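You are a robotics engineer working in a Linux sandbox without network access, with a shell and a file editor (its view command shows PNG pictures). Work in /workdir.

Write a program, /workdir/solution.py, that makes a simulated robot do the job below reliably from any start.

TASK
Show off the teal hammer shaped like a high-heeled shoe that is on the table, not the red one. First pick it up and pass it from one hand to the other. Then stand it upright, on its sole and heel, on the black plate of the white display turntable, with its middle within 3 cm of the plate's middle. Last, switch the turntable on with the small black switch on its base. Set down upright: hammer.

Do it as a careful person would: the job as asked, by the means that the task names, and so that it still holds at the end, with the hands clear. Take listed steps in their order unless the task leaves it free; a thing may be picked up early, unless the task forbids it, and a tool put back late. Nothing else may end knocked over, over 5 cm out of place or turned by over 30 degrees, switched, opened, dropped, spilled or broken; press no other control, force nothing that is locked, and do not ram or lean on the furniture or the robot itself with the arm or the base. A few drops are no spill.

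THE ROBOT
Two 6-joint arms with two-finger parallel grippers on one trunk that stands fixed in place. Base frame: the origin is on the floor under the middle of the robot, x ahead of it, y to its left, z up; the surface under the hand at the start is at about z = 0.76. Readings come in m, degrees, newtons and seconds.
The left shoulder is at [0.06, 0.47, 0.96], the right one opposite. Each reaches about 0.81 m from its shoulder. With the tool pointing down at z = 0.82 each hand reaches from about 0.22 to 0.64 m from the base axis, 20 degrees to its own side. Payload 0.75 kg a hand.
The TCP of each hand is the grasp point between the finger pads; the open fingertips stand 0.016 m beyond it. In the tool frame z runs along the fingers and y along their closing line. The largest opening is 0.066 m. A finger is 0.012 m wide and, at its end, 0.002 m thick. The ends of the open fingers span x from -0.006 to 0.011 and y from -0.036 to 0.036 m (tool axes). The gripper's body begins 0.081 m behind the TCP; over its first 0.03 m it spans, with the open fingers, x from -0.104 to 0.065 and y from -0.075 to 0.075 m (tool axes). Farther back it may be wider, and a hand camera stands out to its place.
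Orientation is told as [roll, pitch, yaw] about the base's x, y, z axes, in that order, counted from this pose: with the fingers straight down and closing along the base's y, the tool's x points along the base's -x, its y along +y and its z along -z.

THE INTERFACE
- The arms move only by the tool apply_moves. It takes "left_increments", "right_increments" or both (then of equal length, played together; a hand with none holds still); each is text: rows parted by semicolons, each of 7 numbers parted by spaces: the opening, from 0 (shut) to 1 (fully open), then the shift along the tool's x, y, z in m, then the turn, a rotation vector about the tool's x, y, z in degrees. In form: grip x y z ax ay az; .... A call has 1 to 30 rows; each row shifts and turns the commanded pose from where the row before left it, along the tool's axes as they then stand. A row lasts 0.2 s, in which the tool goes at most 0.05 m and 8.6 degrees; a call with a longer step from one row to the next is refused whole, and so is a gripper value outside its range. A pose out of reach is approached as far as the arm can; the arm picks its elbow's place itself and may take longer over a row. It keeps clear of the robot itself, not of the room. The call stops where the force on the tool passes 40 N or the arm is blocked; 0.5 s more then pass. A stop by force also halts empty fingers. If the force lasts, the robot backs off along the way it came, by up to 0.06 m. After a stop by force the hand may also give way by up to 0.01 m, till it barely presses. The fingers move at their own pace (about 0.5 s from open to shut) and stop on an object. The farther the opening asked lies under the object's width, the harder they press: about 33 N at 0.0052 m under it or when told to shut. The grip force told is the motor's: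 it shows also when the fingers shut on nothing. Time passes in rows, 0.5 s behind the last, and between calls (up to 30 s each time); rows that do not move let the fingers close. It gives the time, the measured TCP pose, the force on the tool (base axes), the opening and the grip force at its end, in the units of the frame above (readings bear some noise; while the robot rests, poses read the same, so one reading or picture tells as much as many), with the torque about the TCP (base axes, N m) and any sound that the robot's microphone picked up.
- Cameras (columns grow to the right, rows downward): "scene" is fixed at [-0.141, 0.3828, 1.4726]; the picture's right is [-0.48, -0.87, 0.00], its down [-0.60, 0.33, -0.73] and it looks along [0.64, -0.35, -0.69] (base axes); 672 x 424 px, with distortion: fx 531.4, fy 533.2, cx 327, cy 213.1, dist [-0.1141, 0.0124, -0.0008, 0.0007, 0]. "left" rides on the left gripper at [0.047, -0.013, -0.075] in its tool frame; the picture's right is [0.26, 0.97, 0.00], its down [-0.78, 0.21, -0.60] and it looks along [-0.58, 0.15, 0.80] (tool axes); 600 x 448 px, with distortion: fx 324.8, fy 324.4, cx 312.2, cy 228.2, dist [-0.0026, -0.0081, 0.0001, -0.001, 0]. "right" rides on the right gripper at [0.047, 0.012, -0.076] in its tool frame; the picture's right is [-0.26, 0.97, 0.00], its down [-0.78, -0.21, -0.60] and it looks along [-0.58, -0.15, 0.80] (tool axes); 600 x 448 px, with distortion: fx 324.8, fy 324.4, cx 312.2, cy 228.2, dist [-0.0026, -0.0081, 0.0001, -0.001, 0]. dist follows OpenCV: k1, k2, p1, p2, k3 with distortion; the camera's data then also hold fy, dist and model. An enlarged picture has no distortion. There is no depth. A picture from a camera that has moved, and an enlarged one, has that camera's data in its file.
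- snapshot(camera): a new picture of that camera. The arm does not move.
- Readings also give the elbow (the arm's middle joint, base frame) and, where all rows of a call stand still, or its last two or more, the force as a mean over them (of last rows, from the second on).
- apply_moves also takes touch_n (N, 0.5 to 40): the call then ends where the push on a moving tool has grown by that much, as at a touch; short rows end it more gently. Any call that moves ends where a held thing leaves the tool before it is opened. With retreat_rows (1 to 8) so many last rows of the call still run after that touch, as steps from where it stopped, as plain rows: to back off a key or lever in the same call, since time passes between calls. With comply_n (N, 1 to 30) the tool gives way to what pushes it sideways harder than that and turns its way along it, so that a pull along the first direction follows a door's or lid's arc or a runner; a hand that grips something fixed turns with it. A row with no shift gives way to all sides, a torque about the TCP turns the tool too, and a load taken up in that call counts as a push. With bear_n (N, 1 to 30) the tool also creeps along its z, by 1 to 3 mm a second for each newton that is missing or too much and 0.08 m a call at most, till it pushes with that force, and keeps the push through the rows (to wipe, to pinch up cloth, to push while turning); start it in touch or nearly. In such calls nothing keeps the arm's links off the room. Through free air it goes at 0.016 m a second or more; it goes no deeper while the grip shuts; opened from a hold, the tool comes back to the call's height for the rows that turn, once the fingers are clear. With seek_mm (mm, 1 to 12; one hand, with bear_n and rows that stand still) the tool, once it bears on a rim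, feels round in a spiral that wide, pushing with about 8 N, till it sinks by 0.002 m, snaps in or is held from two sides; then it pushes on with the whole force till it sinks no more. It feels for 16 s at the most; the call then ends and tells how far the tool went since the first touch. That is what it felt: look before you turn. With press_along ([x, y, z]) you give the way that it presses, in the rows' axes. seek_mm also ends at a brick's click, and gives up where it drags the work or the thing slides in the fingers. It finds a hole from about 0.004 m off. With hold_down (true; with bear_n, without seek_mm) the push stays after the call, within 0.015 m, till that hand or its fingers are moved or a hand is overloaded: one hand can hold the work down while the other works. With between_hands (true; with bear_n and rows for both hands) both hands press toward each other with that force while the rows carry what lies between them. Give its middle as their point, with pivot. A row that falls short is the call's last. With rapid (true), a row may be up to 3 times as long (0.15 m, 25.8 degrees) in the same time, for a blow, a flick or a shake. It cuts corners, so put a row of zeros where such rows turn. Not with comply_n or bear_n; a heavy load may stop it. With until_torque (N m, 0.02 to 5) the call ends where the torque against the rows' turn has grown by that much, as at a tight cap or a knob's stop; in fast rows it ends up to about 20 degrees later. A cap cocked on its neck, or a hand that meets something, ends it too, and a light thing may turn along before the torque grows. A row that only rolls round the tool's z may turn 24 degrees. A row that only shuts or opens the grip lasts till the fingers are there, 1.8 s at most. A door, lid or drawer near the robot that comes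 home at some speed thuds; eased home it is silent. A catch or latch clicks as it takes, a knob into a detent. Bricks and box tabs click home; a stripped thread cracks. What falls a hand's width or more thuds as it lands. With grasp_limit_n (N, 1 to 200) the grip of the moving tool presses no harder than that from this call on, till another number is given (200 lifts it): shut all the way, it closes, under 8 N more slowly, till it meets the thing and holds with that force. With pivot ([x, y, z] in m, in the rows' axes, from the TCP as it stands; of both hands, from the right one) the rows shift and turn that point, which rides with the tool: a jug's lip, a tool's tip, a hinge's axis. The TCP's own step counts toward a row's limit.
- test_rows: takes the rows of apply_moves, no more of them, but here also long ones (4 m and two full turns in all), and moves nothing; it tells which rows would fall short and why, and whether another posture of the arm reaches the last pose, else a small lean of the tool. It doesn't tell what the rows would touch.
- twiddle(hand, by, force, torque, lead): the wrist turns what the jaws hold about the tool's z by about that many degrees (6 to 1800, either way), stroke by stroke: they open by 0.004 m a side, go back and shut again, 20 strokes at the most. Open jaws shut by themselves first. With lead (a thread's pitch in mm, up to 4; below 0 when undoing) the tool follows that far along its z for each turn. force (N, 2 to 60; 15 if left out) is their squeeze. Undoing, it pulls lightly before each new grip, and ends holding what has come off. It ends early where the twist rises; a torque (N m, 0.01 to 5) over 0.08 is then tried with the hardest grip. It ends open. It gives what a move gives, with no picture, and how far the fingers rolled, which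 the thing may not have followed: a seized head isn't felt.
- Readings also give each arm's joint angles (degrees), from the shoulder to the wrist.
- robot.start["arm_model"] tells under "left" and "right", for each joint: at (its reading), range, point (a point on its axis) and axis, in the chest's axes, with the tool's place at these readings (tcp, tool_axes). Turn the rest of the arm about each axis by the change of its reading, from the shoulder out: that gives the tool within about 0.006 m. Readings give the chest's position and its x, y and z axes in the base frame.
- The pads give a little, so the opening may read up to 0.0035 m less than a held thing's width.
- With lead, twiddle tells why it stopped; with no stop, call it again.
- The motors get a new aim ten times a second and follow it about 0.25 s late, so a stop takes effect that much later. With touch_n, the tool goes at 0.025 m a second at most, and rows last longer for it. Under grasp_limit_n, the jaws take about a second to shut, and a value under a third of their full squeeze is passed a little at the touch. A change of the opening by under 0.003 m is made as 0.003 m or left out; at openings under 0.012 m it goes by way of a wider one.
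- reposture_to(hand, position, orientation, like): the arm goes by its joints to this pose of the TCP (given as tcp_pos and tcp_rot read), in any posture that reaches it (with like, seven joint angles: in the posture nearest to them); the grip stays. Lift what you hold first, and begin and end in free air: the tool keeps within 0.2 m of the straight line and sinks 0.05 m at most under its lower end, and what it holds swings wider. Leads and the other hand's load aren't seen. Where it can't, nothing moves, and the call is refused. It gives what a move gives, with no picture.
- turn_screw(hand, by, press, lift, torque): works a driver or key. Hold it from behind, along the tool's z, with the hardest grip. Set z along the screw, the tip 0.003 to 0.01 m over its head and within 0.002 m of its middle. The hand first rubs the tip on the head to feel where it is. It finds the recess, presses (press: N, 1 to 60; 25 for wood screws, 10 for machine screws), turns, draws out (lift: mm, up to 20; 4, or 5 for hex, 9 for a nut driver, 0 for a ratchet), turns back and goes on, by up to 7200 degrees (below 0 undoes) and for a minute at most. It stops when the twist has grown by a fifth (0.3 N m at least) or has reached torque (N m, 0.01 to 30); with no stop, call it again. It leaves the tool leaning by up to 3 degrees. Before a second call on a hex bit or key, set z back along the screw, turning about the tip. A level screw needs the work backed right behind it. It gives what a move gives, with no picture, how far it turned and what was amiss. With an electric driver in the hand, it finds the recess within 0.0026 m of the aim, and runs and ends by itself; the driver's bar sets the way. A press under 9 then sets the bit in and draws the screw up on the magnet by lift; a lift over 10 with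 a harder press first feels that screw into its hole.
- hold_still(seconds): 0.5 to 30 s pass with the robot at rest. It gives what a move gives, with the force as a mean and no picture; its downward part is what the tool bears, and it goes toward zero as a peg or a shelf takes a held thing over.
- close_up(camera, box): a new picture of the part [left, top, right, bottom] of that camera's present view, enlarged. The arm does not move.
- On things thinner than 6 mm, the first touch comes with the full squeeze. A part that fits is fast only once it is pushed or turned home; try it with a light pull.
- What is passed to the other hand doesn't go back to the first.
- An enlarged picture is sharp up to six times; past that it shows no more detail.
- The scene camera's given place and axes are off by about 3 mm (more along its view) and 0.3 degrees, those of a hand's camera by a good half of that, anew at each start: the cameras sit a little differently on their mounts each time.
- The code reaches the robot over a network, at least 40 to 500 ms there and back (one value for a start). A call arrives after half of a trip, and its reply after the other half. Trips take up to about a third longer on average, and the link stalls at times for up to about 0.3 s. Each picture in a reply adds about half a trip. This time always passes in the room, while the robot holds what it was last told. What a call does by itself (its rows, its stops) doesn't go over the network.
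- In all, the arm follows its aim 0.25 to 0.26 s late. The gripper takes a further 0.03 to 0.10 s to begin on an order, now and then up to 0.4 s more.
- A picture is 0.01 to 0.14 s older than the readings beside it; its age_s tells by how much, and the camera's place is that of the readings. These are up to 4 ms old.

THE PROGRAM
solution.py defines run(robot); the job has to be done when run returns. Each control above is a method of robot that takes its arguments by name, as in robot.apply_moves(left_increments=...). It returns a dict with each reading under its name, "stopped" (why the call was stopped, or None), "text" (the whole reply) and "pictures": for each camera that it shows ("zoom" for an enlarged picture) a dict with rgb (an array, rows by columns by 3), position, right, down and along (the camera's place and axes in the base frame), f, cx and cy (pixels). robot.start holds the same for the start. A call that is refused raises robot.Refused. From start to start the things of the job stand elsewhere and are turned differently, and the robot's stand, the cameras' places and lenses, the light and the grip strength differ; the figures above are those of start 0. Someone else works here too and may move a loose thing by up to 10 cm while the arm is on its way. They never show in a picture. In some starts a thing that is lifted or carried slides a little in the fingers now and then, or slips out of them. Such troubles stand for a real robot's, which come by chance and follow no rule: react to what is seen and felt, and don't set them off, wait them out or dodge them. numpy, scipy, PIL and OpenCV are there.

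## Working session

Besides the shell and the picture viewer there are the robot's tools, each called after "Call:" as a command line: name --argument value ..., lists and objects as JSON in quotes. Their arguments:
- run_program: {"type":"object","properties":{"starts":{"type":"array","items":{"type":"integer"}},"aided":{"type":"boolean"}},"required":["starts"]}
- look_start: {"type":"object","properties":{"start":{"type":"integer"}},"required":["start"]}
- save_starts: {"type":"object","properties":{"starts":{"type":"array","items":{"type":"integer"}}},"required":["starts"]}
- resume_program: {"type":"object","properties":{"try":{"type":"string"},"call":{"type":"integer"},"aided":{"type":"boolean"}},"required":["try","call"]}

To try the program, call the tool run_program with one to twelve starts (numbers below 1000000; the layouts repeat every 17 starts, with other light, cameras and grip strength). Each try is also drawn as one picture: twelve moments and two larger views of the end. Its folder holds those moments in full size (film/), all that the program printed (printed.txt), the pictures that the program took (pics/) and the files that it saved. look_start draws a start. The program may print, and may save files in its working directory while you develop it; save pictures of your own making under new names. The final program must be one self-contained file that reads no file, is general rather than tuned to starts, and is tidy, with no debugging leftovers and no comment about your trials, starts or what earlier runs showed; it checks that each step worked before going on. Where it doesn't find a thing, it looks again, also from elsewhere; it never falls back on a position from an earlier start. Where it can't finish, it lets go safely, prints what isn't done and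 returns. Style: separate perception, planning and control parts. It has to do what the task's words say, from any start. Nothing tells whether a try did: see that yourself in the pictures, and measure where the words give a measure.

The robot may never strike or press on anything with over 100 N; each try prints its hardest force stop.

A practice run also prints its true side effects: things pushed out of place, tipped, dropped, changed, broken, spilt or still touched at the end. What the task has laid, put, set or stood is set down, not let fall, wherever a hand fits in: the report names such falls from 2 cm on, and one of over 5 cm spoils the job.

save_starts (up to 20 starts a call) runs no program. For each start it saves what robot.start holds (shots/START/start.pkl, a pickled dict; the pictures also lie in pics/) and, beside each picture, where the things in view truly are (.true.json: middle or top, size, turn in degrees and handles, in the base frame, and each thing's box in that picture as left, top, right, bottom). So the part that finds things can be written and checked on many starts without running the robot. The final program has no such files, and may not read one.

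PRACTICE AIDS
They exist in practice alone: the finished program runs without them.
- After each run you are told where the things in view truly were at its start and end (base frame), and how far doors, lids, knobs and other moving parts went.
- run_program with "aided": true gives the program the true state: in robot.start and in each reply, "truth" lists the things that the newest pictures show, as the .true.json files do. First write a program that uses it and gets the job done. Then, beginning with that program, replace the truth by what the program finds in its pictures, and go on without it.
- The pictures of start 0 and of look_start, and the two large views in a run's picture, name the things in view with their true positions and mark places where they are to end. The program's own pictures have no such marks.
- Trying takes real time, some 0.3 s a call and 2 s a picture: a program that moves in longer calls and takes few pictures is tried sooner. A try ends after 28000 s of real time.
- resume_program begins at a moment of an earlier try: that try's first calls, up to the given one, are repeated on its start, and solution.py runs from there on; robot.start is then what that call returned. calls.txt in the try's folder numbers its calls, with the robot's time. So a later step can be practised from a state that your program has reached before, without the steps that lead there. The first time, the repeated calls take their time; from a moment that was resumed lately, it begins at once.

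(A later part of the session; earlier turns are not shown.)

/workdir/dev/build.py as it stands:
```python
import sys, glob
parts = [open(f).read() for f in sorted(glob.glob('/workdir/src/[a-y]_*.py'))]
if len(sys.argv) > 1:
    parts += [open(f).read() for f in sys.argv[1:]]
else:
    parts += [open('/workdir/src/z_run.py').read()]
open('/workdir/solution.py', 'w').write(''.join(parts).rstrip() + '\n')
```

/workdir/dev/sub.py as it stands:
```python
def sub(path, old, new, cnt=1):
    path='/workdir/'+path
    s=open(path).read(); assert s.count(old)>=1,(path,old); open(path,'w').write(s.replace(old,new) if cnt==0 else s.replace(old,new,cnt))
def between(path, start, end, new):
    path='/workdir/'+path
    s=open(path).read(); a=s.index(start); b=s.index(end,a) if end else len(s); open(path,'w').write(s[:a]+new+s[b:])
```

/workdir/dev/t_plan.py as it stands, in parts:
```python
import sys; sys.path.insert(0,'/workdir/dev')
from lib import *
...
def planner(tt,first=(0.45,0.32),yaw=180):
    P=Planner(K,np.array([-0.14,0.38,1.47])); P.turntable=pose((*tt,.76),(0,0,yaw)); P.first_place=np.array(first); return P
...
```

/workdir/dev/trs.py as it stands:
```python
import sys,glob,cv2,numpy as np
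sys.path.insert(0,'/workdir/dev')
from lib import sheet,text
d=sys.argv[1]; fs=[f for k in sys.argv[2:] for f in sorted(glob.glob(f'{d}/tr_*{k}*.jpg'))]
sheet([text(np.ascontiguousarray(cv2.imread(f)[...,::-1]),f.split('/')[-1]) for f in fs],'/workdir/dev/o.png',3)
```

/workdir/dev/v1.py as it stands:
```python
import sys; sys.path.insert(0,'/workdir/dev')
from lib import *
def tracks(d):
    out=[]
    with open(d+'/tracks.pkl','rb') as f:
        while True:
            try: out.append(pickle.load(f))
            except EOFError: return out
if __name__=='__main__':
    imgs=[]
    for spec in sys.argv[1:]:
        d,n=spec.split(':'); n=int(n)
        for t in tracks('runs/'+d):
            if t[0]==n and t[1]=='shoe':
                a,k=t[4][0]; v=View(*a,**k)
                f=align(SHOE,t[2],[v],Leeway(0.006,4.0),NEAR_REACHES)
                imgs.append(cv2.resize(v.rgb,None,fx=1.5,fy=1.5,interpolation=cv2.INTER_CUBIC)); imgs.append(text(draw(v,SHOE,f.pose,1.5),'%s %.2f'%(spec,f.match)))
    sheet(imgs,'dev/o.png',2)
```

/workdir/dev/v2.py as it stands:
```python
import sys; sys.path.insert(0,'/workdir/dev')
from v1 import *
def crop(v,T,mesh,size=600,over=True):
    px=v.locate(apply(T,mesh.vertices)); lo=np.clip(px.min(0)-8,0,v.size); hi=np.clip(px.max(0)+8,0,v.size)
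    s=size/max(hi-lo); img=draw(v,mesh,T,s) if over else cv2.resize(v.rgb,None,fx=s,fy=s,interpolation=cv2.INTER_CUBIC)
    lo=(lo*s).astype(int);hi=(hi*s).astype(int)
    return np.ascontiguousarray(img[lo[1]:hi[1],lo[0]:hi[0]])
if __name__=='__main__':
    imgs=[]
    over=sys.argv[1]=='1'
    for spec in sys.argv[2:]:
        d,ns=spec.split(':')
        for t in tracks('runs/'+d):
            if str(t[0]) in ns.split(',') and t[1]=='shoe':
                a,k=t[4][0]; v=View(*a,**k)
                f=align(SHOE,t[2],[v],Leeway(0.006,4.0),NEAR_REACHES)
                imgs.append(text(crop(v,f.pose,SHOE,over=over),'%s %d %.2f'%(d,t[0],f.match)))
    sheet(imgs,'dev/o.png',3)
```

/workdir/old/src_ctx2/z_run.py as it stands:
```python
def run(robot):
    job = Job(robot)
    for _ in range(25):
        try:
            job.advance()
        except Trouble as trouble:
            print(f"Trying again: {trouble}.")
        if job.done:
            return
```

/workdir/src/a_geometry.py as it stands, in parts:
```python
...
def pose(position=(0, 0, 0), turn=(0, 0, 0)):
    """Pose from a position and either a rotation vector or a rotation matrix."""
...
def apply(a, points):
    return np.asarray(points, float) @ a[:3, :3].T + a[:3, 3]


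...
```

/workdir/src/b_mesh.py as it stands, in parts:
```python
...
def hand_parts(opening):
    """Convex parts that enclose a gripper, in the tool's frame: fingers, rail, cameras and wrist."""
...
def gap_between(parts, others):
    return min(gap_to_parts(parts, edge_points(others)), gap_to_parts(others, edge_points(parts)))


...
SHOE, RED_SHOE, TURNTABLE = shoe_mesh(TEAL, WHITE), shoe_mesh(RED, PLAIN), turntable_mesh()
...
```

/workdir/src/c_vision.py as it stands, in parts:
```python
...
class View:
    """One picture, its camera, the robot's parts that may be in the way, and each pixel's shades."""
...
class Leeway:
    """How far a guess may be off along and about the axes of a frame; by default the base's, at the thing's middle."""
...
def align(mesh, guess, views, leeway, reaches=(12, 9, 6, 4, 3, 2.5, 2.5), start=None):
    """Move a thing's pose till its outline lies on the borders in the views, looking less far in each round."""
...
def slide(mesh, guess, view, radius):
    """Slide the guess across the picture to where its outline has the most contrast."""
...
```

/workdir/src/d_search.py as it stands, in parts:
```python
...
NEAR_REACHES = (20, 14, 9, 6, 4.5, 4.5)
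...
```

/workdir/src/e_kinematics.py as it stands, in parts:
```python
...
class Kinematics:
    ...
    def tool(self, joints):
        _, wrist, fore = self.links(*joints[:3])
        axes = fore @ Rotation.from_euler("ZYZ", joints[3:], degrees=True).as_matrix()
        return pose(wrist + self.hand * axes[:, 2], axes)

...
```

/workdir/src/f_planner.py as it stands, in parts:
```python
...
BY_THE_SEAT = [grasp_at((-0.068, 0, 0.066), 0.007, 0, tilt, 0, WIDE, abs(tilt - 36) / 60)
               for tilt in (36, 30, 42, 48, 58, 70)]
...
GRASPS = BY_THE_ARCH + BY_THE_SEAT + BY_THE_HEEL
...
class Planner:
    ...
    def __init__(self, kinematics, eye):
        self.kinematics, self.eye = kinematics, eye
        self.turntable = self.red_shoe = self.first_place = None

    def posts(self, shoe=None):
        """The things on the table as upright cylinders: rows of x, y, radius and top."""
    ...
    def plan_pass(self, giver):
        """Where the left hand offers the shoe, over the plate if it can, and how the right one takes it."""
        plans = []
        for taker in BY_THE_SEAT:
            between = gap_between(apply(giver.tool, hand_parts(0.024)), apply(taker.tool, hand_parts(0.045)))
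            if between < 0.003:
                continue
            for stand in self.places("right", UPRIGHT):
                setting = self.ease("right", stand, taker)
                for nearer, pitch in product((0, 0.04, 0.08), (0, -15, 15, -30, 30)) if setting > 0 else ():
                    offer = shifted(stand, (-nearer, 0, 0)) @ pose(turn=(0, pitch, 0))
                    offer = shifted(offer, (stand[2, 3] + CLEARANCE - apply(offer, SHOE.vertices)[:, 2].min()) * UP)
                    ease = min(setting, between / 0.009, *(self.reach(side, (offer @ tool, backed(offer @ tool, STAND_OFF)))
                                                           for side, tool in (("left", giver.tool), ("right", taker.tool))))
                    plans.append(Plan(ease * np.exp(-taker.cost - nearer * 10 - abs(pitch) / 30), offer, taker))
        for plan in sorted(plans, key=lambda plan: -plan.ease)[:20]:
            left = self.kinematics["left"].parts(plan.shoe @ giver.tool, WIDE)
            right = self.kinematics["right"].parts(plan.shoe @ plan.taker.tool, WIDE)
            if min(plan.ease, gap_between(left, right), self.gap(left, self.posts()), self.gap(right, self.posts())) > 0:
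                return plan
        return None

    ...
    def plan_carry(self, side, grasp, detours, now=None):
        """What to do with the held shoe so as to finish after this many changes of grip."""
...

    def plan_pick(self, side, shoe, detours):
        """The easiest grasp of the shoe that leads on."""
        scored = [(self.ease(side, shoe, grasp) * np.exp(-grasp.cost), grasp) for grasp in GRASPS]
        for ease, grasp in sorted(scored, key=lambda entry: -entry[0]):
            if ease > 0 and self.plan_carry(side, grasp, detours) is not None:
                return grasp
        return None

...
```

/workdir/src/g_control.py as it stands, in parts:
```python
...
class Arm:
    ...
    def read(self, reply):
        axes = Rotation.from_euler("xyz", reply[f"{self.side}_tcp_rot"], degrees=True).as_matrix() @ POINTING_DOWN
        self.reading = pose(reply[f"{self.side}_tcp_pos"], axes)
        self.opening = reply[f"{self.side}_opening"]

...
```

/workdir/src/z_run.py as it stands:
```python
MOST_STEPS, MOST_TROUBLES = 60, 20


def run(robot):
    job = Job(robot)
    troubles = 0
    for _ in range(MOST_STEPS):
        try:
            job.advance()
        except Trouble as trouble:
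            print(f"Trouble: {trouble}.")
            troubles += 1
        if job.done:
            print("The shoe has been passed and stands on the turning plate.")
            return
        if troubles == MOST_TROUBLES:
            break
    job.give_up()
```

```bash
cd /workdir && python3 - <<'E'
import sys; sys.path.insert(0,'/workdir/dev')
from sub import *
sub('src/f_planner.py','''        self.turntable = self.red_shoe = self.first_place = None
''','''        self.turntable = self.red_shoe = self.first_place = None
        self.verdicts = {}
''')
sub('src/f_planner.py','''    def plan_pick(self, side, shoe, detours):''','''    def leads_on(self, side, grasp, detours):
        key = side, grasp.tool.tobytes(), grasp.opening, detours, self.turntable.tobytes()
        if key not in self.verdicts:
            self.verdicts[key] = self.plan_carry(side, grasp, detours) is not None
        return self.verdicts[key]

    def plan_pick(self, side, shoe, detours):''')
sub('src/f_planner.py','if ease > 0 and self.plan_carry(side, grasp, detours) is not None:','if ease > 0 and self.leads_on(side, grasp, detours):')
sub('src/f_planner.py','if between < 0.003:','if between < 0.004:')
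E
cat > dev/k2.py <<'E'
import sys; sys.argv=['','x']; exec(open('/workdir/dev/t_plan.py').read())
P=planner((0.47,0.05))
for k,g in enumerate(GRASPS):
    if k%2 and k<16: continue
    print(k,g.tool[:3,2].round(2),g.tool[:3,0].round(2),np.round([1000*gap_between(apply(g.tool, hand_parts(0.024)), apply(t.tool, hand_parts(0.045))) for t in BY_THE_SEAT],0), [P.leads_on(s,g,0) for s in ('left','right')])
E
python3 dev/k2.py; timeout 400 python3 dev/t_plan.py lie
```

```text
0 [-0.5   0.   -0.87] [-0.87  0.    0.5 ] [10. 10.  9.  8.  8.  8.] [True, True]
2 [-0.5   0.   -0.87] [-0.87  0.    0.5 ] [10. 10.  9.  8.  8.  8.] [True, True]
4 [-0.37  0.   -0.93] [-0.93  0.    0.37] [10.  4.  7.  8.  7.  7.] [True, False]
6 [-0.37  0.   -0.93] [-0.93  0.    0.37] [10.  4.  7.  8.  7.  7.] [True, False]
8 [-0.17  0.   -0.98] [-0.98  0.    0.17] [-11. -25.   3.   7.   5.   4.] [True, False]
10 [-0.17  0.   -0.98] [-0.98  0.    0.17] [-11. -25.   3.   7.   5.   4.] [True, False]
12 [ 0.  0. -1.] [-1.  0.  0.] [-29. -23. -23.  -9.   1.   1.] [False, False]
14 [ 0.  0. -1.] [-1.  0.  0.] [-29. -23. -23.  -9.   1.   1.] [False, False]
16 [ 0.59  0.   -0.81] [-0.81  0.   -0.59] [ -8. -22. -22. -28. -21. -17.] [False, True]
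17 [ 0.5   0.   -0.87] [-0.87  0.   -0.5 ] [-22.  -8. -28. -23. -24. -31.] [False, True]
18 [ 0.67  0.   -0.74] [-0.74  0.   -0.67] [-22. -28.  -8. -22. -24. -24.] [False, True]
19 [ 0.74  0.   -0.67] [-0.67  0.   -0.74] [-28. -23. -22.  -8. -28. -21.] [False, True]
20 [ 0.85  0.   -0.53] [-0.53  0.   -0.85] [-21. -24. -24. -28.  -8. -28.] [False, True]
21 [ 0.94  0.   -0.34] [-0.34  0.   -0.94] [-17. -31. -24. -21. -28.  -8.] [False, True]
22 [-0.07  0.57 -0.82] [ 0.11 -0.81 -0.57] [-20. -21. -17. -19. -15. -11.] [False, True]
23 [-0.07  0.57 -0.82] [-0.11  0.81  0.57] [-14. -14. -15. -15. -15. -11.] [False, True]
24 [-0.07 -0.57 -0.82] [ 0.11  0.81 -0.57] [-20. -21. -17. -19. -15. -11.] [False, True]
25 [-0.07 -0.57 -0.82] [-0.11 -0.81  0.57] [-14. -14. -15. -15. -15. -11.] [False, True]
26 [-0.09  0.7  -0.71] [ 0.09 -0.7  -0.71] [-20. -20. -23. -22. -14. -14.] [False, True]
27 [-0.09  0.7  -0.71] [-0.09  0.7   0.71] [-14. -14. -12. -13. -14. -14.] [False, True]
28 [-0.09 -0.7  -0.71] [ 0.09  0.7  -0.71] [-20. -20. -23. -22. -14. -14.] [False, True]
29 [-0.09 -0.7  -0.71] [-0.09 -0.7   0.71] [-14. -14. -12. -13. -14. -14.] [False, True]
30 [-0.11  0.81 -0.57] [ 0.07 -0.57 -0.82] [-14. -15. -13. -12.  -8.  -9.] [False, True]
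31 [-0.11  0.81 -0.57] [-0.07  0.57  0.82] [-13. -13. -10.  -7.  -8.  -9.] [False, True]
32 [-0.11 -0.81 -0.57] [ 0.07  0.57 -0.82] [-14. -15. -13. -12.  -8.  -9.] [False, True]
33 [-0.11 -0.81 -0.57] [-0.07 -0.57  0.82] [-13. -13. -10.  -7.  -8.  -9.] [False, True]
34 [-0.12  0.9  -0.42] [ 0.06 -0.42 -0.91] [-2. -8. -2. -2. -2. -2.] [False, True]
35 [-0.12  0.9  -0.42] [-0.06  0.42  0.91] [-8. -9. -5. -2. -2. -2.] [False, False]
36 [-0.12 -0.9  -0.42] [ 0.06  0.42 -0.91] [-2. -8. -2. -2. -2. -2.] [False, True]
37 [-0.12 -0.9  -0.42] [-0.06 -0.42  0.91] [-8. -9. -5. -2. -2. -2.] [False, False]
38 [-0.13  0.99 -0.  ] [ 0. -0. -1.] [ 8.  7.  8.  8. 13. 15.] [False, False]
39 [-0.13  0.99 -0.  ] [0. 0. 1.] [ 8.  7.  8.  8. 13. 15.] [False, False]
40 [-0.13 -0.99 -0.  ] [ 0.  0. -1.] [ 8.  7.  8.  8. 13. 15.] [True, False]
41 [-0.13 -0.99 -0.  ] [-0. -0.  1.] [ 8.  7.  8.  8. 13. 15.] [False, False]
42 [-0.11  0.81  0.57] [-0.07  0.57 -0.82] [14. 15. 15. 16. 18. 22.] [False, False]
43 [-0.11  0.81  0.57] [ 0.07 -0.57  0.82] [14. 15. 15. 16. 18. 22.] [False, False]
44 [-0.11 -0.81  0.57] [-0.07 -0.57 -0.82] [14. 15. 15. 16. 18. 22.] [True, False]
45 [-0.11 -0.81  0.57] [0.07 0.57 0.82] [14. 15. 15. 16. 18. 22.] [False, False]
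left (0.4, 0.3, 0.76) 000000000000 1.3
left (0.4, 0.3, 0.76) 112111111111 11.0
left (0.52, 0.33, 0.76) 000000000100 0.3
left (0.52, 0.33, 0.76) 112111222211 0.5
right (0.47, 0.05, 0.801) 00--------00 0.8
right (0.47, 0.05, 0.801) --0000------ 0.8
right (0.45, -0.09, 0.76) 0000-------0 0.5
right (0.45, -0.09, 0.76) 0000000----- 0.4
right (0.47, 0.19, 0.76) ------------ 0.3
right (0.47, 0.19, 0.76) ------------ 0.3
```

```bash
cd /workdir && python3 dev/build.py src/z_run.py dev/tail.py && cat > dev/sum.py <<'E'
import sys,glob,re
for d in sorted(glob.glob(f'/workdir/runs/{sys.argv[1]}*')):
    try: L=open(d+'/notes.txt').read().splitlines()
    except Exception: continue
    out=[];mins=[]
    for l in L:
        w=l.split()
        if len(w)<3: out.append(l); continue
        if w[2] in('PICK','PUT'): out.append('%s:%s-%s'%(w[0],w[2],w[3][0]))
        elif w[2] in('PASS','SWITCH','END'): out.append(w[0]+':'+w[2])
        elif w[2]=='TROUBLE': out.append(w[0]+':!'+' '.join(w[3:])[:60]+'!')
        elif w[2]=='confirm' and w[3]=='False': out.append(w[0]+':unconfirmed')
        elif w[2]=='Traceback': out.append('CRASH')
        elif w[2]=='track':
            if float(w[5])<0.65: out.append('%s:(%s %s)'%(w[0],w[3],w[5]))
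            elif w[3]=='shoe':
                v=[float(x) for x in re.search(r'd \[(.*?)\]',l).group(1).split()]
        elif w[2]=='held':
            v=[float(x) for x in re.search(r'\[(.*?)\]',l).group(1).split()]
            if mins and mins[0]==w[3] and max(abs(a-b) for a,b in zip(v,mins[1]))>0.005 and int(w[0])-mins[2]<9: out.append('%s:slid%s%s'%(w[0],w[3][0],[round((a-b)*1000) for a,b in zip(v,mins[1])]))
            mins=[w[3],v,int(w[0])]
    print(d.split('/')[-1],' '.join(out))
E
```

```text
(no output)
```

Call:
run_program --starts '[2,4,9,11,12,13,14,16]' --aided true

```text
start 2: the program ran to its end; ended at 77 s after 75 calls; force stops 0; side effects: none; picture: runs/013_start2/film.png
truly, at the start (base frame, m): shoe hammer middle [0.399, 0.331, 0.798], turned 0.0 degrees; turntable top top [0.47, 0.15, 0.801], turned 180.0 degrees; turntable switch middle [0.375, 0.151, 0.784], turned to -10.0 degrees (shut -10.0, open 10.0); shoe hammer middle [0.487, -0.11, 0.798], turned 0.0 degrees; turntable plate middle [0.47, 0.15, 0.797], turned to 0.0 degrees (shut 0.0, open 360.0); display turntable middle [0.45, 0.15, 0.776], turned 180.0 degrees; stock box lid middle [0.4, -0.376, 0.815], turned -89.0 degrees; stock box middle [0.4, -0.376, 0.79], turned -89.0 degrees
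truly, at the end (base frame, m): shoe hammer middle [0.466, 0.136, 0.839], turned -106.0 degrees; turntable top top [0.469, 0.151, 0.801], turned 14.0 degrees; turntable switch middle [0.374, 0.151, 0.784], turned to 10.0 degrees (shut -10.0, open 10.0); stock box lid middle [0.4, -0.376, 0.815], turned -89.0 degrees; stock box middle [0.4, -0.376, 0.79], turned -89.0 degrees; turntable plate middle [0.469, 0.151, 0.797], turned to 195.1 degrees (shut 0.0, open 360.0); shoe hammer middle [0.487, -0.11, 0.798], turned 0.0 degrees; display turntable middle [0.449, 0.151, 0.776], turned 179.0 degrees
truly, parts that move: turntable switch turns from -10 (shut) to 10 (open) degrees: -10 at the start, -10 to 10 on the way, 10 at the end; turntable plate turns from 0 (shut) to 360 (open) degrees: 0 at the start, 0 to 195.1 on the way, 195.1 at the end
The shoe has been passed and stands on the turning plate.

start 4: the program ran to its end; ended at 153 s after 214 calls; force stops 0; side effects: none; picture: runs/013_start4/film.png
truly, at the start (base frame, m): shoe hammer middle [0.509, 0.363, 0.798], turned 0.0 degrees; turntable top top [0.47, 0.05, 0.801], turned 180.0 degrees; turntable switch middle [0.375, 0.051, 0.784], turned to -10.0 degrees (shut -10.0, open 10.0); turntable plate middle [0.47, 0.05, 0.797], turned to 0.0 degrees (shut 0.0, open 360.0); display turntable middle [0.45, 0.05, 0.776], turned 180.0 degrees; shoe hammer middle [0.488, -0.21, 0.798], turned 0.0 degrees
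truly, at the end (base frame, m): shoe hammer middle [0.405, 0.198, 0.798], turned 81.0 degrees; turntable top top [0.47, 0.05, 0.801], turned 180.0 degrees; turntable switch middle [0.375, 0.051, 0.784], turned to -10.0 degrees (shut -10.0, open 10.0); stock box lid middle [0.4, -0.476, 0.815], turned -89.0 degrees; shoe hammer middle [0.488, -0.21, 0.798], turned 0.0 degrees; stock box middle [0.4, -0.476, 0.79], turned -89.0 degrees; turntable plate middle [0.47, 0.05, 0.797], turned to 0.0 degrees (shut 0.0, open 360.0); display turntable middle [0.45, 0.05, 0.776], turned 180.0 degrees
truly, parts that move: turntable switch turns from -10 (shut) to 10 (open) degrees: -10 at the start, -10 to -10 on the way, -10 at the end; turntable plate turns from 0 (shut) to 360 (open) degrees: 0 at the start, 0 to 0 on the way, 0 at the end
Trouble: the shoe isn't seen where it was.
Trouble: the shoe isn't seen where it was.
Trouble: the shoe isn't seen where it was.
Trouble: the shoe isn't seen where it was.
Trouble: the shoe isn't seen where it was.
Trouble: the shoe isn't seen where it was.
Trouble: the shoe isn't seen where it was.
Trouble: the shoe isn't seen where it was.
Trouble: the shoe isn't seen where it was.
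Trouble: the shoe isn't seen where it was.
Trouble: the shoe isn't seen where it was.
Trouble: the shoe isn't seen where it was.
Trouble: the shoe isn't seen where it was.
Trouble: the shoe isn't seen where it was.
Trouble: the shoe isn't seen where it was.
Trouble: the shoe isn't seen where it was.
Trouble: the shoe isn't seen where it was.
Trouble: the shoe isn't seen where it was.
Trouble: the shoe isn't seen where it was.
Trouble: the shoe isn't seen where it was.
Not done: passing the shoe from hand to hand, standing it on the plate, switching the turntable on.

start 9: the program ran to its end; ended at 83 s after 77 calls; force stops 0; side effects: none; picture: runs/013_start9/film.png
truly, at the start (base frame, m): shoe hammer middle [0.394, 0.186, 0.798], turned 0.0 degrees; turntable top top [0.47, 0.05, 0.801], turned 180.0 degrees; turntable switch middle [0.375, 0.051, 0.784], turned to -10.0 degrees (shut -10.0, open 10.0); turntable plate middle [0.47, 0.05, 0.797], turned to 0.0 degrees (shut 0.0, open 360.0); display turntable middle [0.45, 0.05, 0.776], turned 180.0 degrees; shoe hammer middle [0.397, -0.21, 0.798], turned 0.0 degrees
truly, at the end (base frame, m): shoe hammer middle [0.474, 0.039, 0.839], turned -66.0 degrees; turntable top top [0.47, 0.051, 0.801], turned 45.0 degrees; turntable switch middle [0.375, 0.052, 0.784], turned to 10.0 degrees (shut -10.0, open 10.0); shoe hammer middle [0.397, -0.21, 0.798], turned 0.0 degrees; stock box lid middle [0.4, -0.476, 0.815], turned -89.0 degrees; stock box middle [0.4, -0.476, 0.79], turned -89.0 degrees; turntable plate middle [0.47, 0.051, 0.797], turned to 225.9 degrees (shut 0.0, open 360.0); display turntable middle [0.45, 0.051, 0.776], turned 179.0 degrees
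truly, parts that move: turntable switch turns from -10 (shut) to 10 (open) degrees: -10 at the start, -10 to 10 on the way, 10 at the end; turntable plate turns from 0 (shut) to 360 (open) degrees: 0 at the start, 0 to 225.9 on the way, 225.9 at the end
The shoe has been passed and stands on the turning plate.

start 11: the program ran to its end; ended at 97 s after 79 calls; force stops 0; side effects: none; picture: runs/013_start11/film.png
truly, at the start (base frame, m): shoe hammer middle [0.462, 0.32, 0.798], turned 0.0 degrees; turntable top top [0.47, 0.05, 0.801], turned 180.0 degrees; turntable switch middle [0.375, 0.051, 0.784], turned to -10.0 degrees (shut -10.0, open 10.0); shoe hammer middle [0.435, -0.128, 0.798], turned 0.0 degrees; turntable plate middle [0.47, 0.05, 0.797], turned to 0.0 degrees (shut 0.0, open 360.0); display turntable middle [0.45, 0.05, 0.776], turned 180.0 degrees
truly, at the end (base frame, m): shoe hammer middle [0.484, 0.048, 0.839], turned -2.0 degrees; turntable top top [0.469, 0.051, 0.801], turned 98.0 degrees; turntable switch middle [0.374, 0.052, 0.784], turned to 10.0 degrees (shut -10.0, open 10.0); stock box lid middle [0.4, -0.476, 0.815], turned -89.0 degrees; shoe hammer middle [0.435, -0.128, 0.798], turned 0.0 degrees; stock box middle [0.4, -0.476, 0.79], turned -89.0 degrees
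truly, parts that move: turntable switch turns from -10 (shut) to 10 (open) degrees: -10 at the start, -10 to 10 on the way, 10 at the end; turntable plate turns from 0 (shut) to 360 (open) degrees: 0 at the start, 0 to 39.4 on the way, 39.4 at the end
The shoe has been passed and stands on the turning plate.

start 12: the program ran to its end; ended at 103 s after 82 calls; force stops 0; side effects: none; picture: runs/013_start12/film.png
truly, at the start (base frame, m): shoe hammer middle [0.526, 0.269, 0.798], turned 0.0 degrees; turntable top top [0.47, 0.05, 0.801], turned 180.0 degrees; turntable switch middle [0.375, 0.051, 0.784], turned to -10.0 degrees (shut -10.0, open 10.0); shoe hammer middle [0.435, -0.112, 0.798], turned 0.0 degrees; turntable plate middle [0.47, 0.05, 0.797], turned to 0.0 degrees (shut 0.0, open 360.0); display turntable middle [0.45, 0.05, 0.776], turned 180.0 degrees; stock box lid middle [0.52, 0.745, 0.815], turned -98.0 degrees
truly, at the end (base frame, m): shoe hammer middle [0.482, 0.046, 0.839], turned -17.0 degrees; turntable top top [0.47, 0.051, 0.801], turned 83.0 degrees; turntable switch middle [0.375, 0.051, 0.784], turned to 10.0 degrees (shut -10.0, open 10.0); stock box lid middle [0.4, -0.476, 0.815], turned -89.0 degrees; shoe hammer middle [0.435, -0.112, 0.798], turned 0.0 degrees; stock box middle [0.4, -0.476, 0.79], turned -89.0 degrees; turntable plate middle [0.47, 0.051, 0.797], turned to 264.0 degrees (shut 0.0, open 360.0); display turntable middle [0.45, 0.051, 0.776], turned 179.0 degrees
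truly, parts that move: turntable switch turns from -10 (shut) to 10 (open) degrees: -10 at the start, -10 to 10 on the way, 10 at the end; turntable plate turns from 0 (shut) to 360 (open) degrees: 0 at the start, 0 to 264 on the way, 264 at the end
The shoe has been passed and stands on the turning plate.

start 13: the program ran to its end; ended at 87 s after 78 calls; force stops 0; side effects: none; picture: runs/013_start13/film.png
truly, at the start (base frame, m): shoe hammer middle [0.481, 0.278, 0.798], turned 0.0 degrees; turntable top top [0.47, 0.05, 0.801], turned 180.0 degrees; turntable switch middle [0.375, 0.051, 0.784], turned to -10.0 degrees (shut -10.0, open 10.0); turntable plate middle [0.47, 0.05, 0.797], turned to 0.0 degrees (shut 0.0, open 360.0); display turntable middle [0.45, 0.05, 0.776], turned 180.0 degrees; shoe hammer middle [0.435, -0.239, 0.798], turned 0.0 degrees
truly, at the end (base frame, m): shoe hammer middle [0.481, 0.041, 0.839], turned -51.0 degrees; turntable top top [0.47, 0.051, 0.801], turned 50.0 degrees; turntable switch middle [0.375, 0.052, 0.784], turned to 10.0 degrees (shut -10.0, open 10.0); shoe hammer middle [0.435, -0.239, 0.798], turned 0.0 degrees; stock box lid middle [0.4, -0.476, 0.815], turned -89.0 degrees; stock box middle [0.4, -0.476, 0.79], turned -89.0 degrees; turntable plate middle [0.47, 0.051, 0.797], turned to 230.5 degrees (shut 0.0, open 360.0); display turntable middle [0.45, 0.051, 0.776], turned 179.0 degrees
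truly, parts that move: turntable switch turns from -10 (shut) to 10 (open) degrees: -10 at the start, -10 to 10 on the way, 10 at the end; turntable plate turns from 0 (shut) to 360 (open) degrees: 0 at the start, 0 to 230.5 on the way, 230.5 at the end
The shoe has been passed and stands on the turning plate.

start 14: the program ran to its end; ended at 81 s after 79 calls; force stops 0; side effects: none; picture: runs/013_start14/film.png
truly, at the start (base frame, m): shoe hammer middle [0.482, 0.227, 0.798], turned 0.0 degrees; turntable top top [0.47, 0.1, 0.801], turned 180.0 degrees; turntable switch middle [0.375, 0.101, 0.784], turned to -10.0 degrees (shut -10.0, open 10.0); shoe hammer middle [0.435, -0.198, 0.798], turned 0.0 degrees; turntable plate middle [0.47, 0.1, 0.797], turned to 0.0 degrees (shut 0.0, open 360.0); display turntable middle [0.45, 0.1, 0.776], turned 180.0 degrees; stock box lid middle [0.4, -0.426, 0.815], turned -89.0 degrees
truly, at the end (base frame, m): shoe hammer middle [0.471, 0.088, 0.839], turned -95.0 degrees; turntable top top [0.47, 0.1, 0.801], turned 24.0 degrees; turntable switch middle [0.375, 0.1, 0.784], turned to 10.0 degrees (shut -10.0, open 10.0); stock box lid middle [0.4, -0.426, 0.815], turned -89.0 degrees; shoe hammer middle [0.435, -0.198, 0.798], turned 0.0 degrees; stock box middle [0.4, -0.426, 0.79], turned -89.0 degrees; turntable plate middle [0.47, 0.1, 0.797], turned to 204.2 degrees (shut 0.0, open 360.0); display turntable middle [0.45, 0.1, 0.776], turned 180.0 degrees
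truly, parts that move: turntable switch turns from -10 (shut) to 10 (open) degrees: -10 at the start, -10 to 10 on the way, 10 at the end; turntable plate turns from 0 (shut) to 360 (open) degrees: 0 at the start, -0.1 to 204.2 on the way, 204.2 at the end
The shoe has been passed and stands on the turning plate.

start 16: the program ran to its end; ended at 111 s after 87 calls; force stops 0; side effects: none; picture: runs/013_start16/film.png
truly, at the start (base frame, m): shoe hammer middle [0.347, 0.387, 0.798], turned 0.0 degrees; turntable top top [0.47, 0.05, 0.801], turned 180.0 degrees; turntable switch middle [0.375, 0.051, 0.784], turned to -10.0 degrees (shut -10.0, open 10.0); turntable plate middle [0.47, 0.05, 0.797], turned to 0.0 degrees (shut 0.0, open 360.0); display turntable middle [0.45, 0.05, 0.776], turned 180.0 degrees; shoe hammer middle [0.435, -0.177, 0.798], turned 0.0 degrees
truly, at the end (base frame, m): shoe hammer middle [0.485, 0.048, 0.839], turned -13.0 degrees; turntable top top [0.47, 0.051, 0.801], turned 88.0 degrees; turntable switch middle [0.375, 0.052, 0.784], turned to 10.0 degrees (shut -10.0, open 10.0); shoe hammer middle [0.435, -0.177, 0.798], turned 0.0 degrees; stock box lid middle [0.4, -0.476, 0.815], turned -89.0 degrees; stock box middle [0.4, -0.476, 0.79], turned -89.0 degrees; turntable plate middle [0.47, 0.051, 0.797], turned to 268.6 degrees (shut 0.0, open 360.0); display turntable middle [0.45, 0.051, 0.776], turned 179.0 degrees
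truly, parts that move: turntable switch turns from -10 (shut) to 10 (open) degrees: -10 at the start, -10 to 10 on the way, 10 at the end; turntable plate turns from 0 (shut) to 360 (open) degrees: 0 at the start, 0 to 268.6 on the way, 268.6 at the end
Trouble: the shoe isn't seen where it was.
The shoe has been passed and stands on the turning plate.
```

```bash
cd /workdir; python3 dev/sum.py 013
```

```text
013_start11 7:PICK-l 21:PASS 38:PUT-r 62:SWITCH 79:END
013_start12 7:PICK-l 21:PASS 24:unconfirmed 43:PUT-r 46:(tt 0.00) 65:SWITCH 82:END
013_start13 7:PICK-l 19:PASS 38:PUT-r 41:(tt 0.00) 61:SWITCH 78:END
013_start14 7:PICK-l 23:PASS 40:PUT-r 62:SWITCH 79:END
013_start16 7:PICK-l 9:!the shoe isn't seen where it was! 17:PICK-l 29:PASS 45:PUT-r 69:SWITCH 87:END
013_start2 7:PICK-l 19:PASS 36:PUT-r 58:SWITCH 75:END
013_start4 7:PICK-l 21:PASS 28:(shoe 0.16) 28:!the shoe isn't seen where it was! 30:PASS 34:(tt 0.17) 37:(shoe 0.20) 37:!the shoe isn't seen where it was! 39:PASS 43:(tt 0.18) 48:(shoe 0.30) 48:!the shoe isn't seen where it was! 50:PASS 54:(tt 0.18) 57:(shoe 0.24) 57:!the shoe isn't seen where it was! 59:PASS 63:(tt 0.22) 66:(shoe 0.19) 66:!the shoe isn't seen where it was! 68:PASS 72:(tt 0.24) 75:(shoe 0.26) 75:!the shoe isn't seen where it was! 77:PASS 81:(tt 0.18) 84:(shoe 0.28) 84:!the shoe isn't seen where it was! 86:PASS 90:(tt 0.21) 94:(shoe 0.19) 94:!the shoe isn't seen where it was! 96:PASS 100:(tt 0.26) 103:(shoe 0.25) 103:!the shoe isn't seen where it was! 105:PASS 109:(tt 0.21) 112:(shoe 0.27) 112:!the shoe isn't seen where it was! 114:PASS 118:(tt 0.23) 121:(shoe 0.18) 121:!the shoe isn't seen where it was! 123:PASS 127:(tt 0.21) 131:(shoe 0.14) 131:!the shoe isn't seen where it was! 133:PASS 137:(tt 0.23) 140:(shoe 0.24) 140:!the shoe isn't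 seen where it was! 142:PASS 146:(tt 0.24) 149:(shoe 0.24) 149:!the shoe isn't seen where it was! 151:PASS 155:(tt 0.23) 158:(shoe 0.21) 158:!the shoe isn't seen where it was! 160:PASS 164:(tt 0.21) 167:(shoe 0.25) 167:!the shoe isn't seen where it was! 169:PASS 173:(tt 0.22) 177:(shoe 0.32) 177:!the shoe isn't seen where it was! 179:PASS 183:(tt 0.24) 186:(shoe 0.28) 186:!the shoe isn't seen where it was! 188:PASS 192:(tt 0.22) 195:(shoe 0.30) 195:!the shoe isn't seen where it was! 197:PASS 201:(tt 0.22) 204:(shoe 0.25) 204:!the shoe isn't seen where it was! 214:END
013_start9 7:PICK-l 20:slidl[-2, 0, 13] 20:PASS 37:PUT-r 60:SWITCH 77:END
```

```bash
cd /workdir && sed -n 1,56p runs/013_start4/notes.txt | grep -v "move " | cut -c1-220; python3 dev/trs.py runs/013_start4 003 028 034 037; python3 - <<'E'
import sys; sys.path.insert(0,'/workdir/dev')
from v2 import *
for t in tracks('runs/013_start4'):
    if t[0] in (28,):
        v=View(*t[4][0][0],**t[4][0][1])
        for r in (60,80,100,120):
            s,g=slide(SHOE,t[2],v,r); f=align(SHOE,g,[v],Leeway(0.02,6),NEAR_REACHES)
            print(r,s,f.match,apply(f.pose,SHOE.middle),apply(f.pose,(-0.068,0,0.066)),Rotation.from_matrix(f.pose[:3,:3]).as_euler('xyz',degrees=True))
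E
```

```text
  0   0.0 lens left [3.2 1.2 2. ]
  0   0.0 lens right [-2.3  0.1 -0.2]
  2   0.0 FOUND tt ('[0.4643 0.0545 0.7565] [  0.    0.  179.5]', [0.4444, 0.0547, 0.777]) 
  3   0.0    track tt m 0.97 sh 0.82 d [ 35.3 -27.4   3.4] [-7.7 -6.8  1.2]
  3   0.0    bias right [14.6  5.5 -5.9] [-7.7  6.8  1.1]
  4   0.0 red [ 0.4812 -0.2046  0.7565] [-0.   0.   0.5]
  6   0.0 FOUND shoe ('[0.5053 0.3679 0.7566] [-0.   0.  -0.2]', [0.5059, 0.3679, 0.7946]) TRUE [0.509, 0.363, 0.798] yaw 0.0 tilt 0
  6   0.0   travel right [ 0.28 -0.3   1.04]
  7   7.7 PICK left [-0.0298  0.      0.0383] [ 0. 22.  0.] 0.066
  7   7.7   grip left 0.066 0.0659
  7   7.7   travel left [0.505 0.368 0.869]
  9  12.1    track shoe m 0.97 sh 0.72 d [ 4.2 -1.6  2.5] [ 2.2 -0.5  2.2] | belief [0.5059 0.3679 0.7946] -0.2 0.0 TRUE [0.509, 0.363, 0.798] yaw 0.0 tilt 0
  9  12.1    bias left [2.3 4.6 3.6] [1.2 0.5 2.8]
 11  13.3    track shoe m 0.98 sh 0.72 d [ 0.1 -0.   0.4] [ 0.2 -0.  -0.3] | belief [0.5059 0.3679 0.7946] -0.2 0.0 TRUE [0.509, 0.363, 0.798] yaw 0.0 tilt 0
 11  13.3    bias left [2.2 4.6 4.1] [1.5 0.6 2.6]
 13  14.5    track shoe m 0.98 sh 0.71 d [ 0.2 -0.1 -0.3] [-0.1 -0.  -0.1] | belief [0.5059 0.3679 0.7946] -0.2 0.0 TRUE [0.509, 0.363, 0.798] yaw 0.0 tilt 0
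 13  14.5    bias left [2.5 4.7 3.9] [1.5 0.6 2.5]
 17  17.4    track shoe m 0.94 sh 0.69 d [-0.2 -0.  -0.1] [-0.  -0.  -0.1] | belief [0.5059 0.3679 0.7946] -0.2 0.0 TRUE [0.509, 0.363, 0.798] yaw 0.0 tilt 0
 17  17.4    bias left [2.3 4.7 3.7] [1.5 0.6 2.4]
 18  18.8   grip left 0.0 0.0243
 19  18.8    track shoe m 1.00 sh 0.45 d [-0.1  0.7 -0.3] [ 0.2  0.2 -0. ] | belief [0.5059 0.3679 0.7946] -0.2 0.0 TRUE [0.509, 0.364, 0.798] yaw 0.0 tilt 0
 19  18.8    held left None [-0.0274 -0.0001  0.0391] [-0.3 21.9 -0.1]
 21  21.1    track shoe m 1.00 sh 0.46 d [ 0.3 -0.3  1. ] [ 0.  -0.5 -0.1] | belief [0.5024 0.37   0.8713] 0.1 1.9 TRUE [0.506, 0.365, 0.875] yaw 0.0 tilt 1
 21  21.1    held left None [-0.0277  0.0002  0.0383] [-0.3 22.3  0. ]
 21  21.1 PASS 1.0 [0.4666 0.0673 0.8375] [ 0.  0. 80.] [-0.0611  0.      0.0624] [  0. -36.   0.]
 21  21.1   travel left [0.462 0.04  0.876]
 23  26.8    track shoe m 0.94 sh 0.47 d [ 0.6 -2.6 -1.4] [-0.3  0.1 -0.1] | belief [0.4693 0.0697 0.8865] 79.8 1.6 TRUE [0.475, 0.073, 0.89] yaw 80.0 tilt 1
 23  26.8    held left None [-0.0252  0.0011  0.0396] [-0.4 22.   0.1]
 24  26.8 confirm True
 24  26.8   watch
 25  26.8    track shoe m 0.84 sh 0.30 d [-1.  10.7 -3. ] [-0.3  0.5  0.2] | belief [0.4699 0.0671 0.8851] 79.7 1.3 TRUE [0.475, 0.073, 0.89] yaw 80.0 tilt 1
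 25  26.8    bias left [-8.4  7.1  2.7] [1.2 1.  2. ]
 26  28.2   grip right 0.066 0.0659
 26  28.2   travel right [ 0.446 -0.038  0.961]
 28  32.5    track shoe m 0.16 sh 0.80 d [-0.4 -6.  -3.5] [-1.9  1.3 -0.4] | belief [0.4654 0.069  0.8727] 79.8 0.2 TRUE [0.472, 0.063, 0.882] yaw 80.0 tilt 1
 28  32.5 TROUBLE the shoe isn't seen where it was
 28  32.5   grip right 0.066 0.0659
 30  33.5    track shoe m 0.93 sh 0.45 d [-0.1  0.4  0.7] [0.1 0.  0.1] | belief [0.466  0.068  0.8729] 79.7 0.1 TRUE [0.472, 0.063, 0.881] yaw 80.0 tilt 1
 30  33.5    held left None [-0.0256  0.001   0.0389] [-0.4 22.1  0. ]
 30  33.5 PASS 1.0 [0.4666 0.0673 0.8375] [ 0.  0. 80.] [-0.0611  0.      0.0624] [  0. -36.   0.]
 30  33.5   travel left [0.461 0.042 0.876]
 32  35.4    track shoe m 0.95 sh 0.42 d [ 0.1 -0.7 -0.1] [-0.   0.  -0.1] | belief [0.4666 0.0675 0.8765] 80.2 0.2 TRUE [0.473, 0.062, 0.884] yaw 80.0 tilt 1
60 0.2053866618455018 0.15827338129496402 [0.4816 0.0586 0.8863] [ 0.4694 -0.0076  0.9174] [-0.057   2.6643 79.6381]
80 0.26209475948079897 0.25316455696202533 [0.4345 0.0681 0.8548] [0.4225 0.0016 0.8853] [ 0.6489  2.1398 79.5186]
100 0.2999274446685739 0.27835051546391754 [0.4337 0.0853 0.8856] [0.4229 0.0177 0.9141] [ 2.8354  0.4061 79.7618]
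120 0.26435688070837016 0.2708333333333333 [0.4615 0.08   0.9144] [0.4504 0.0126 0.9433] [ 2.9469  0.7692 79.3953]
```

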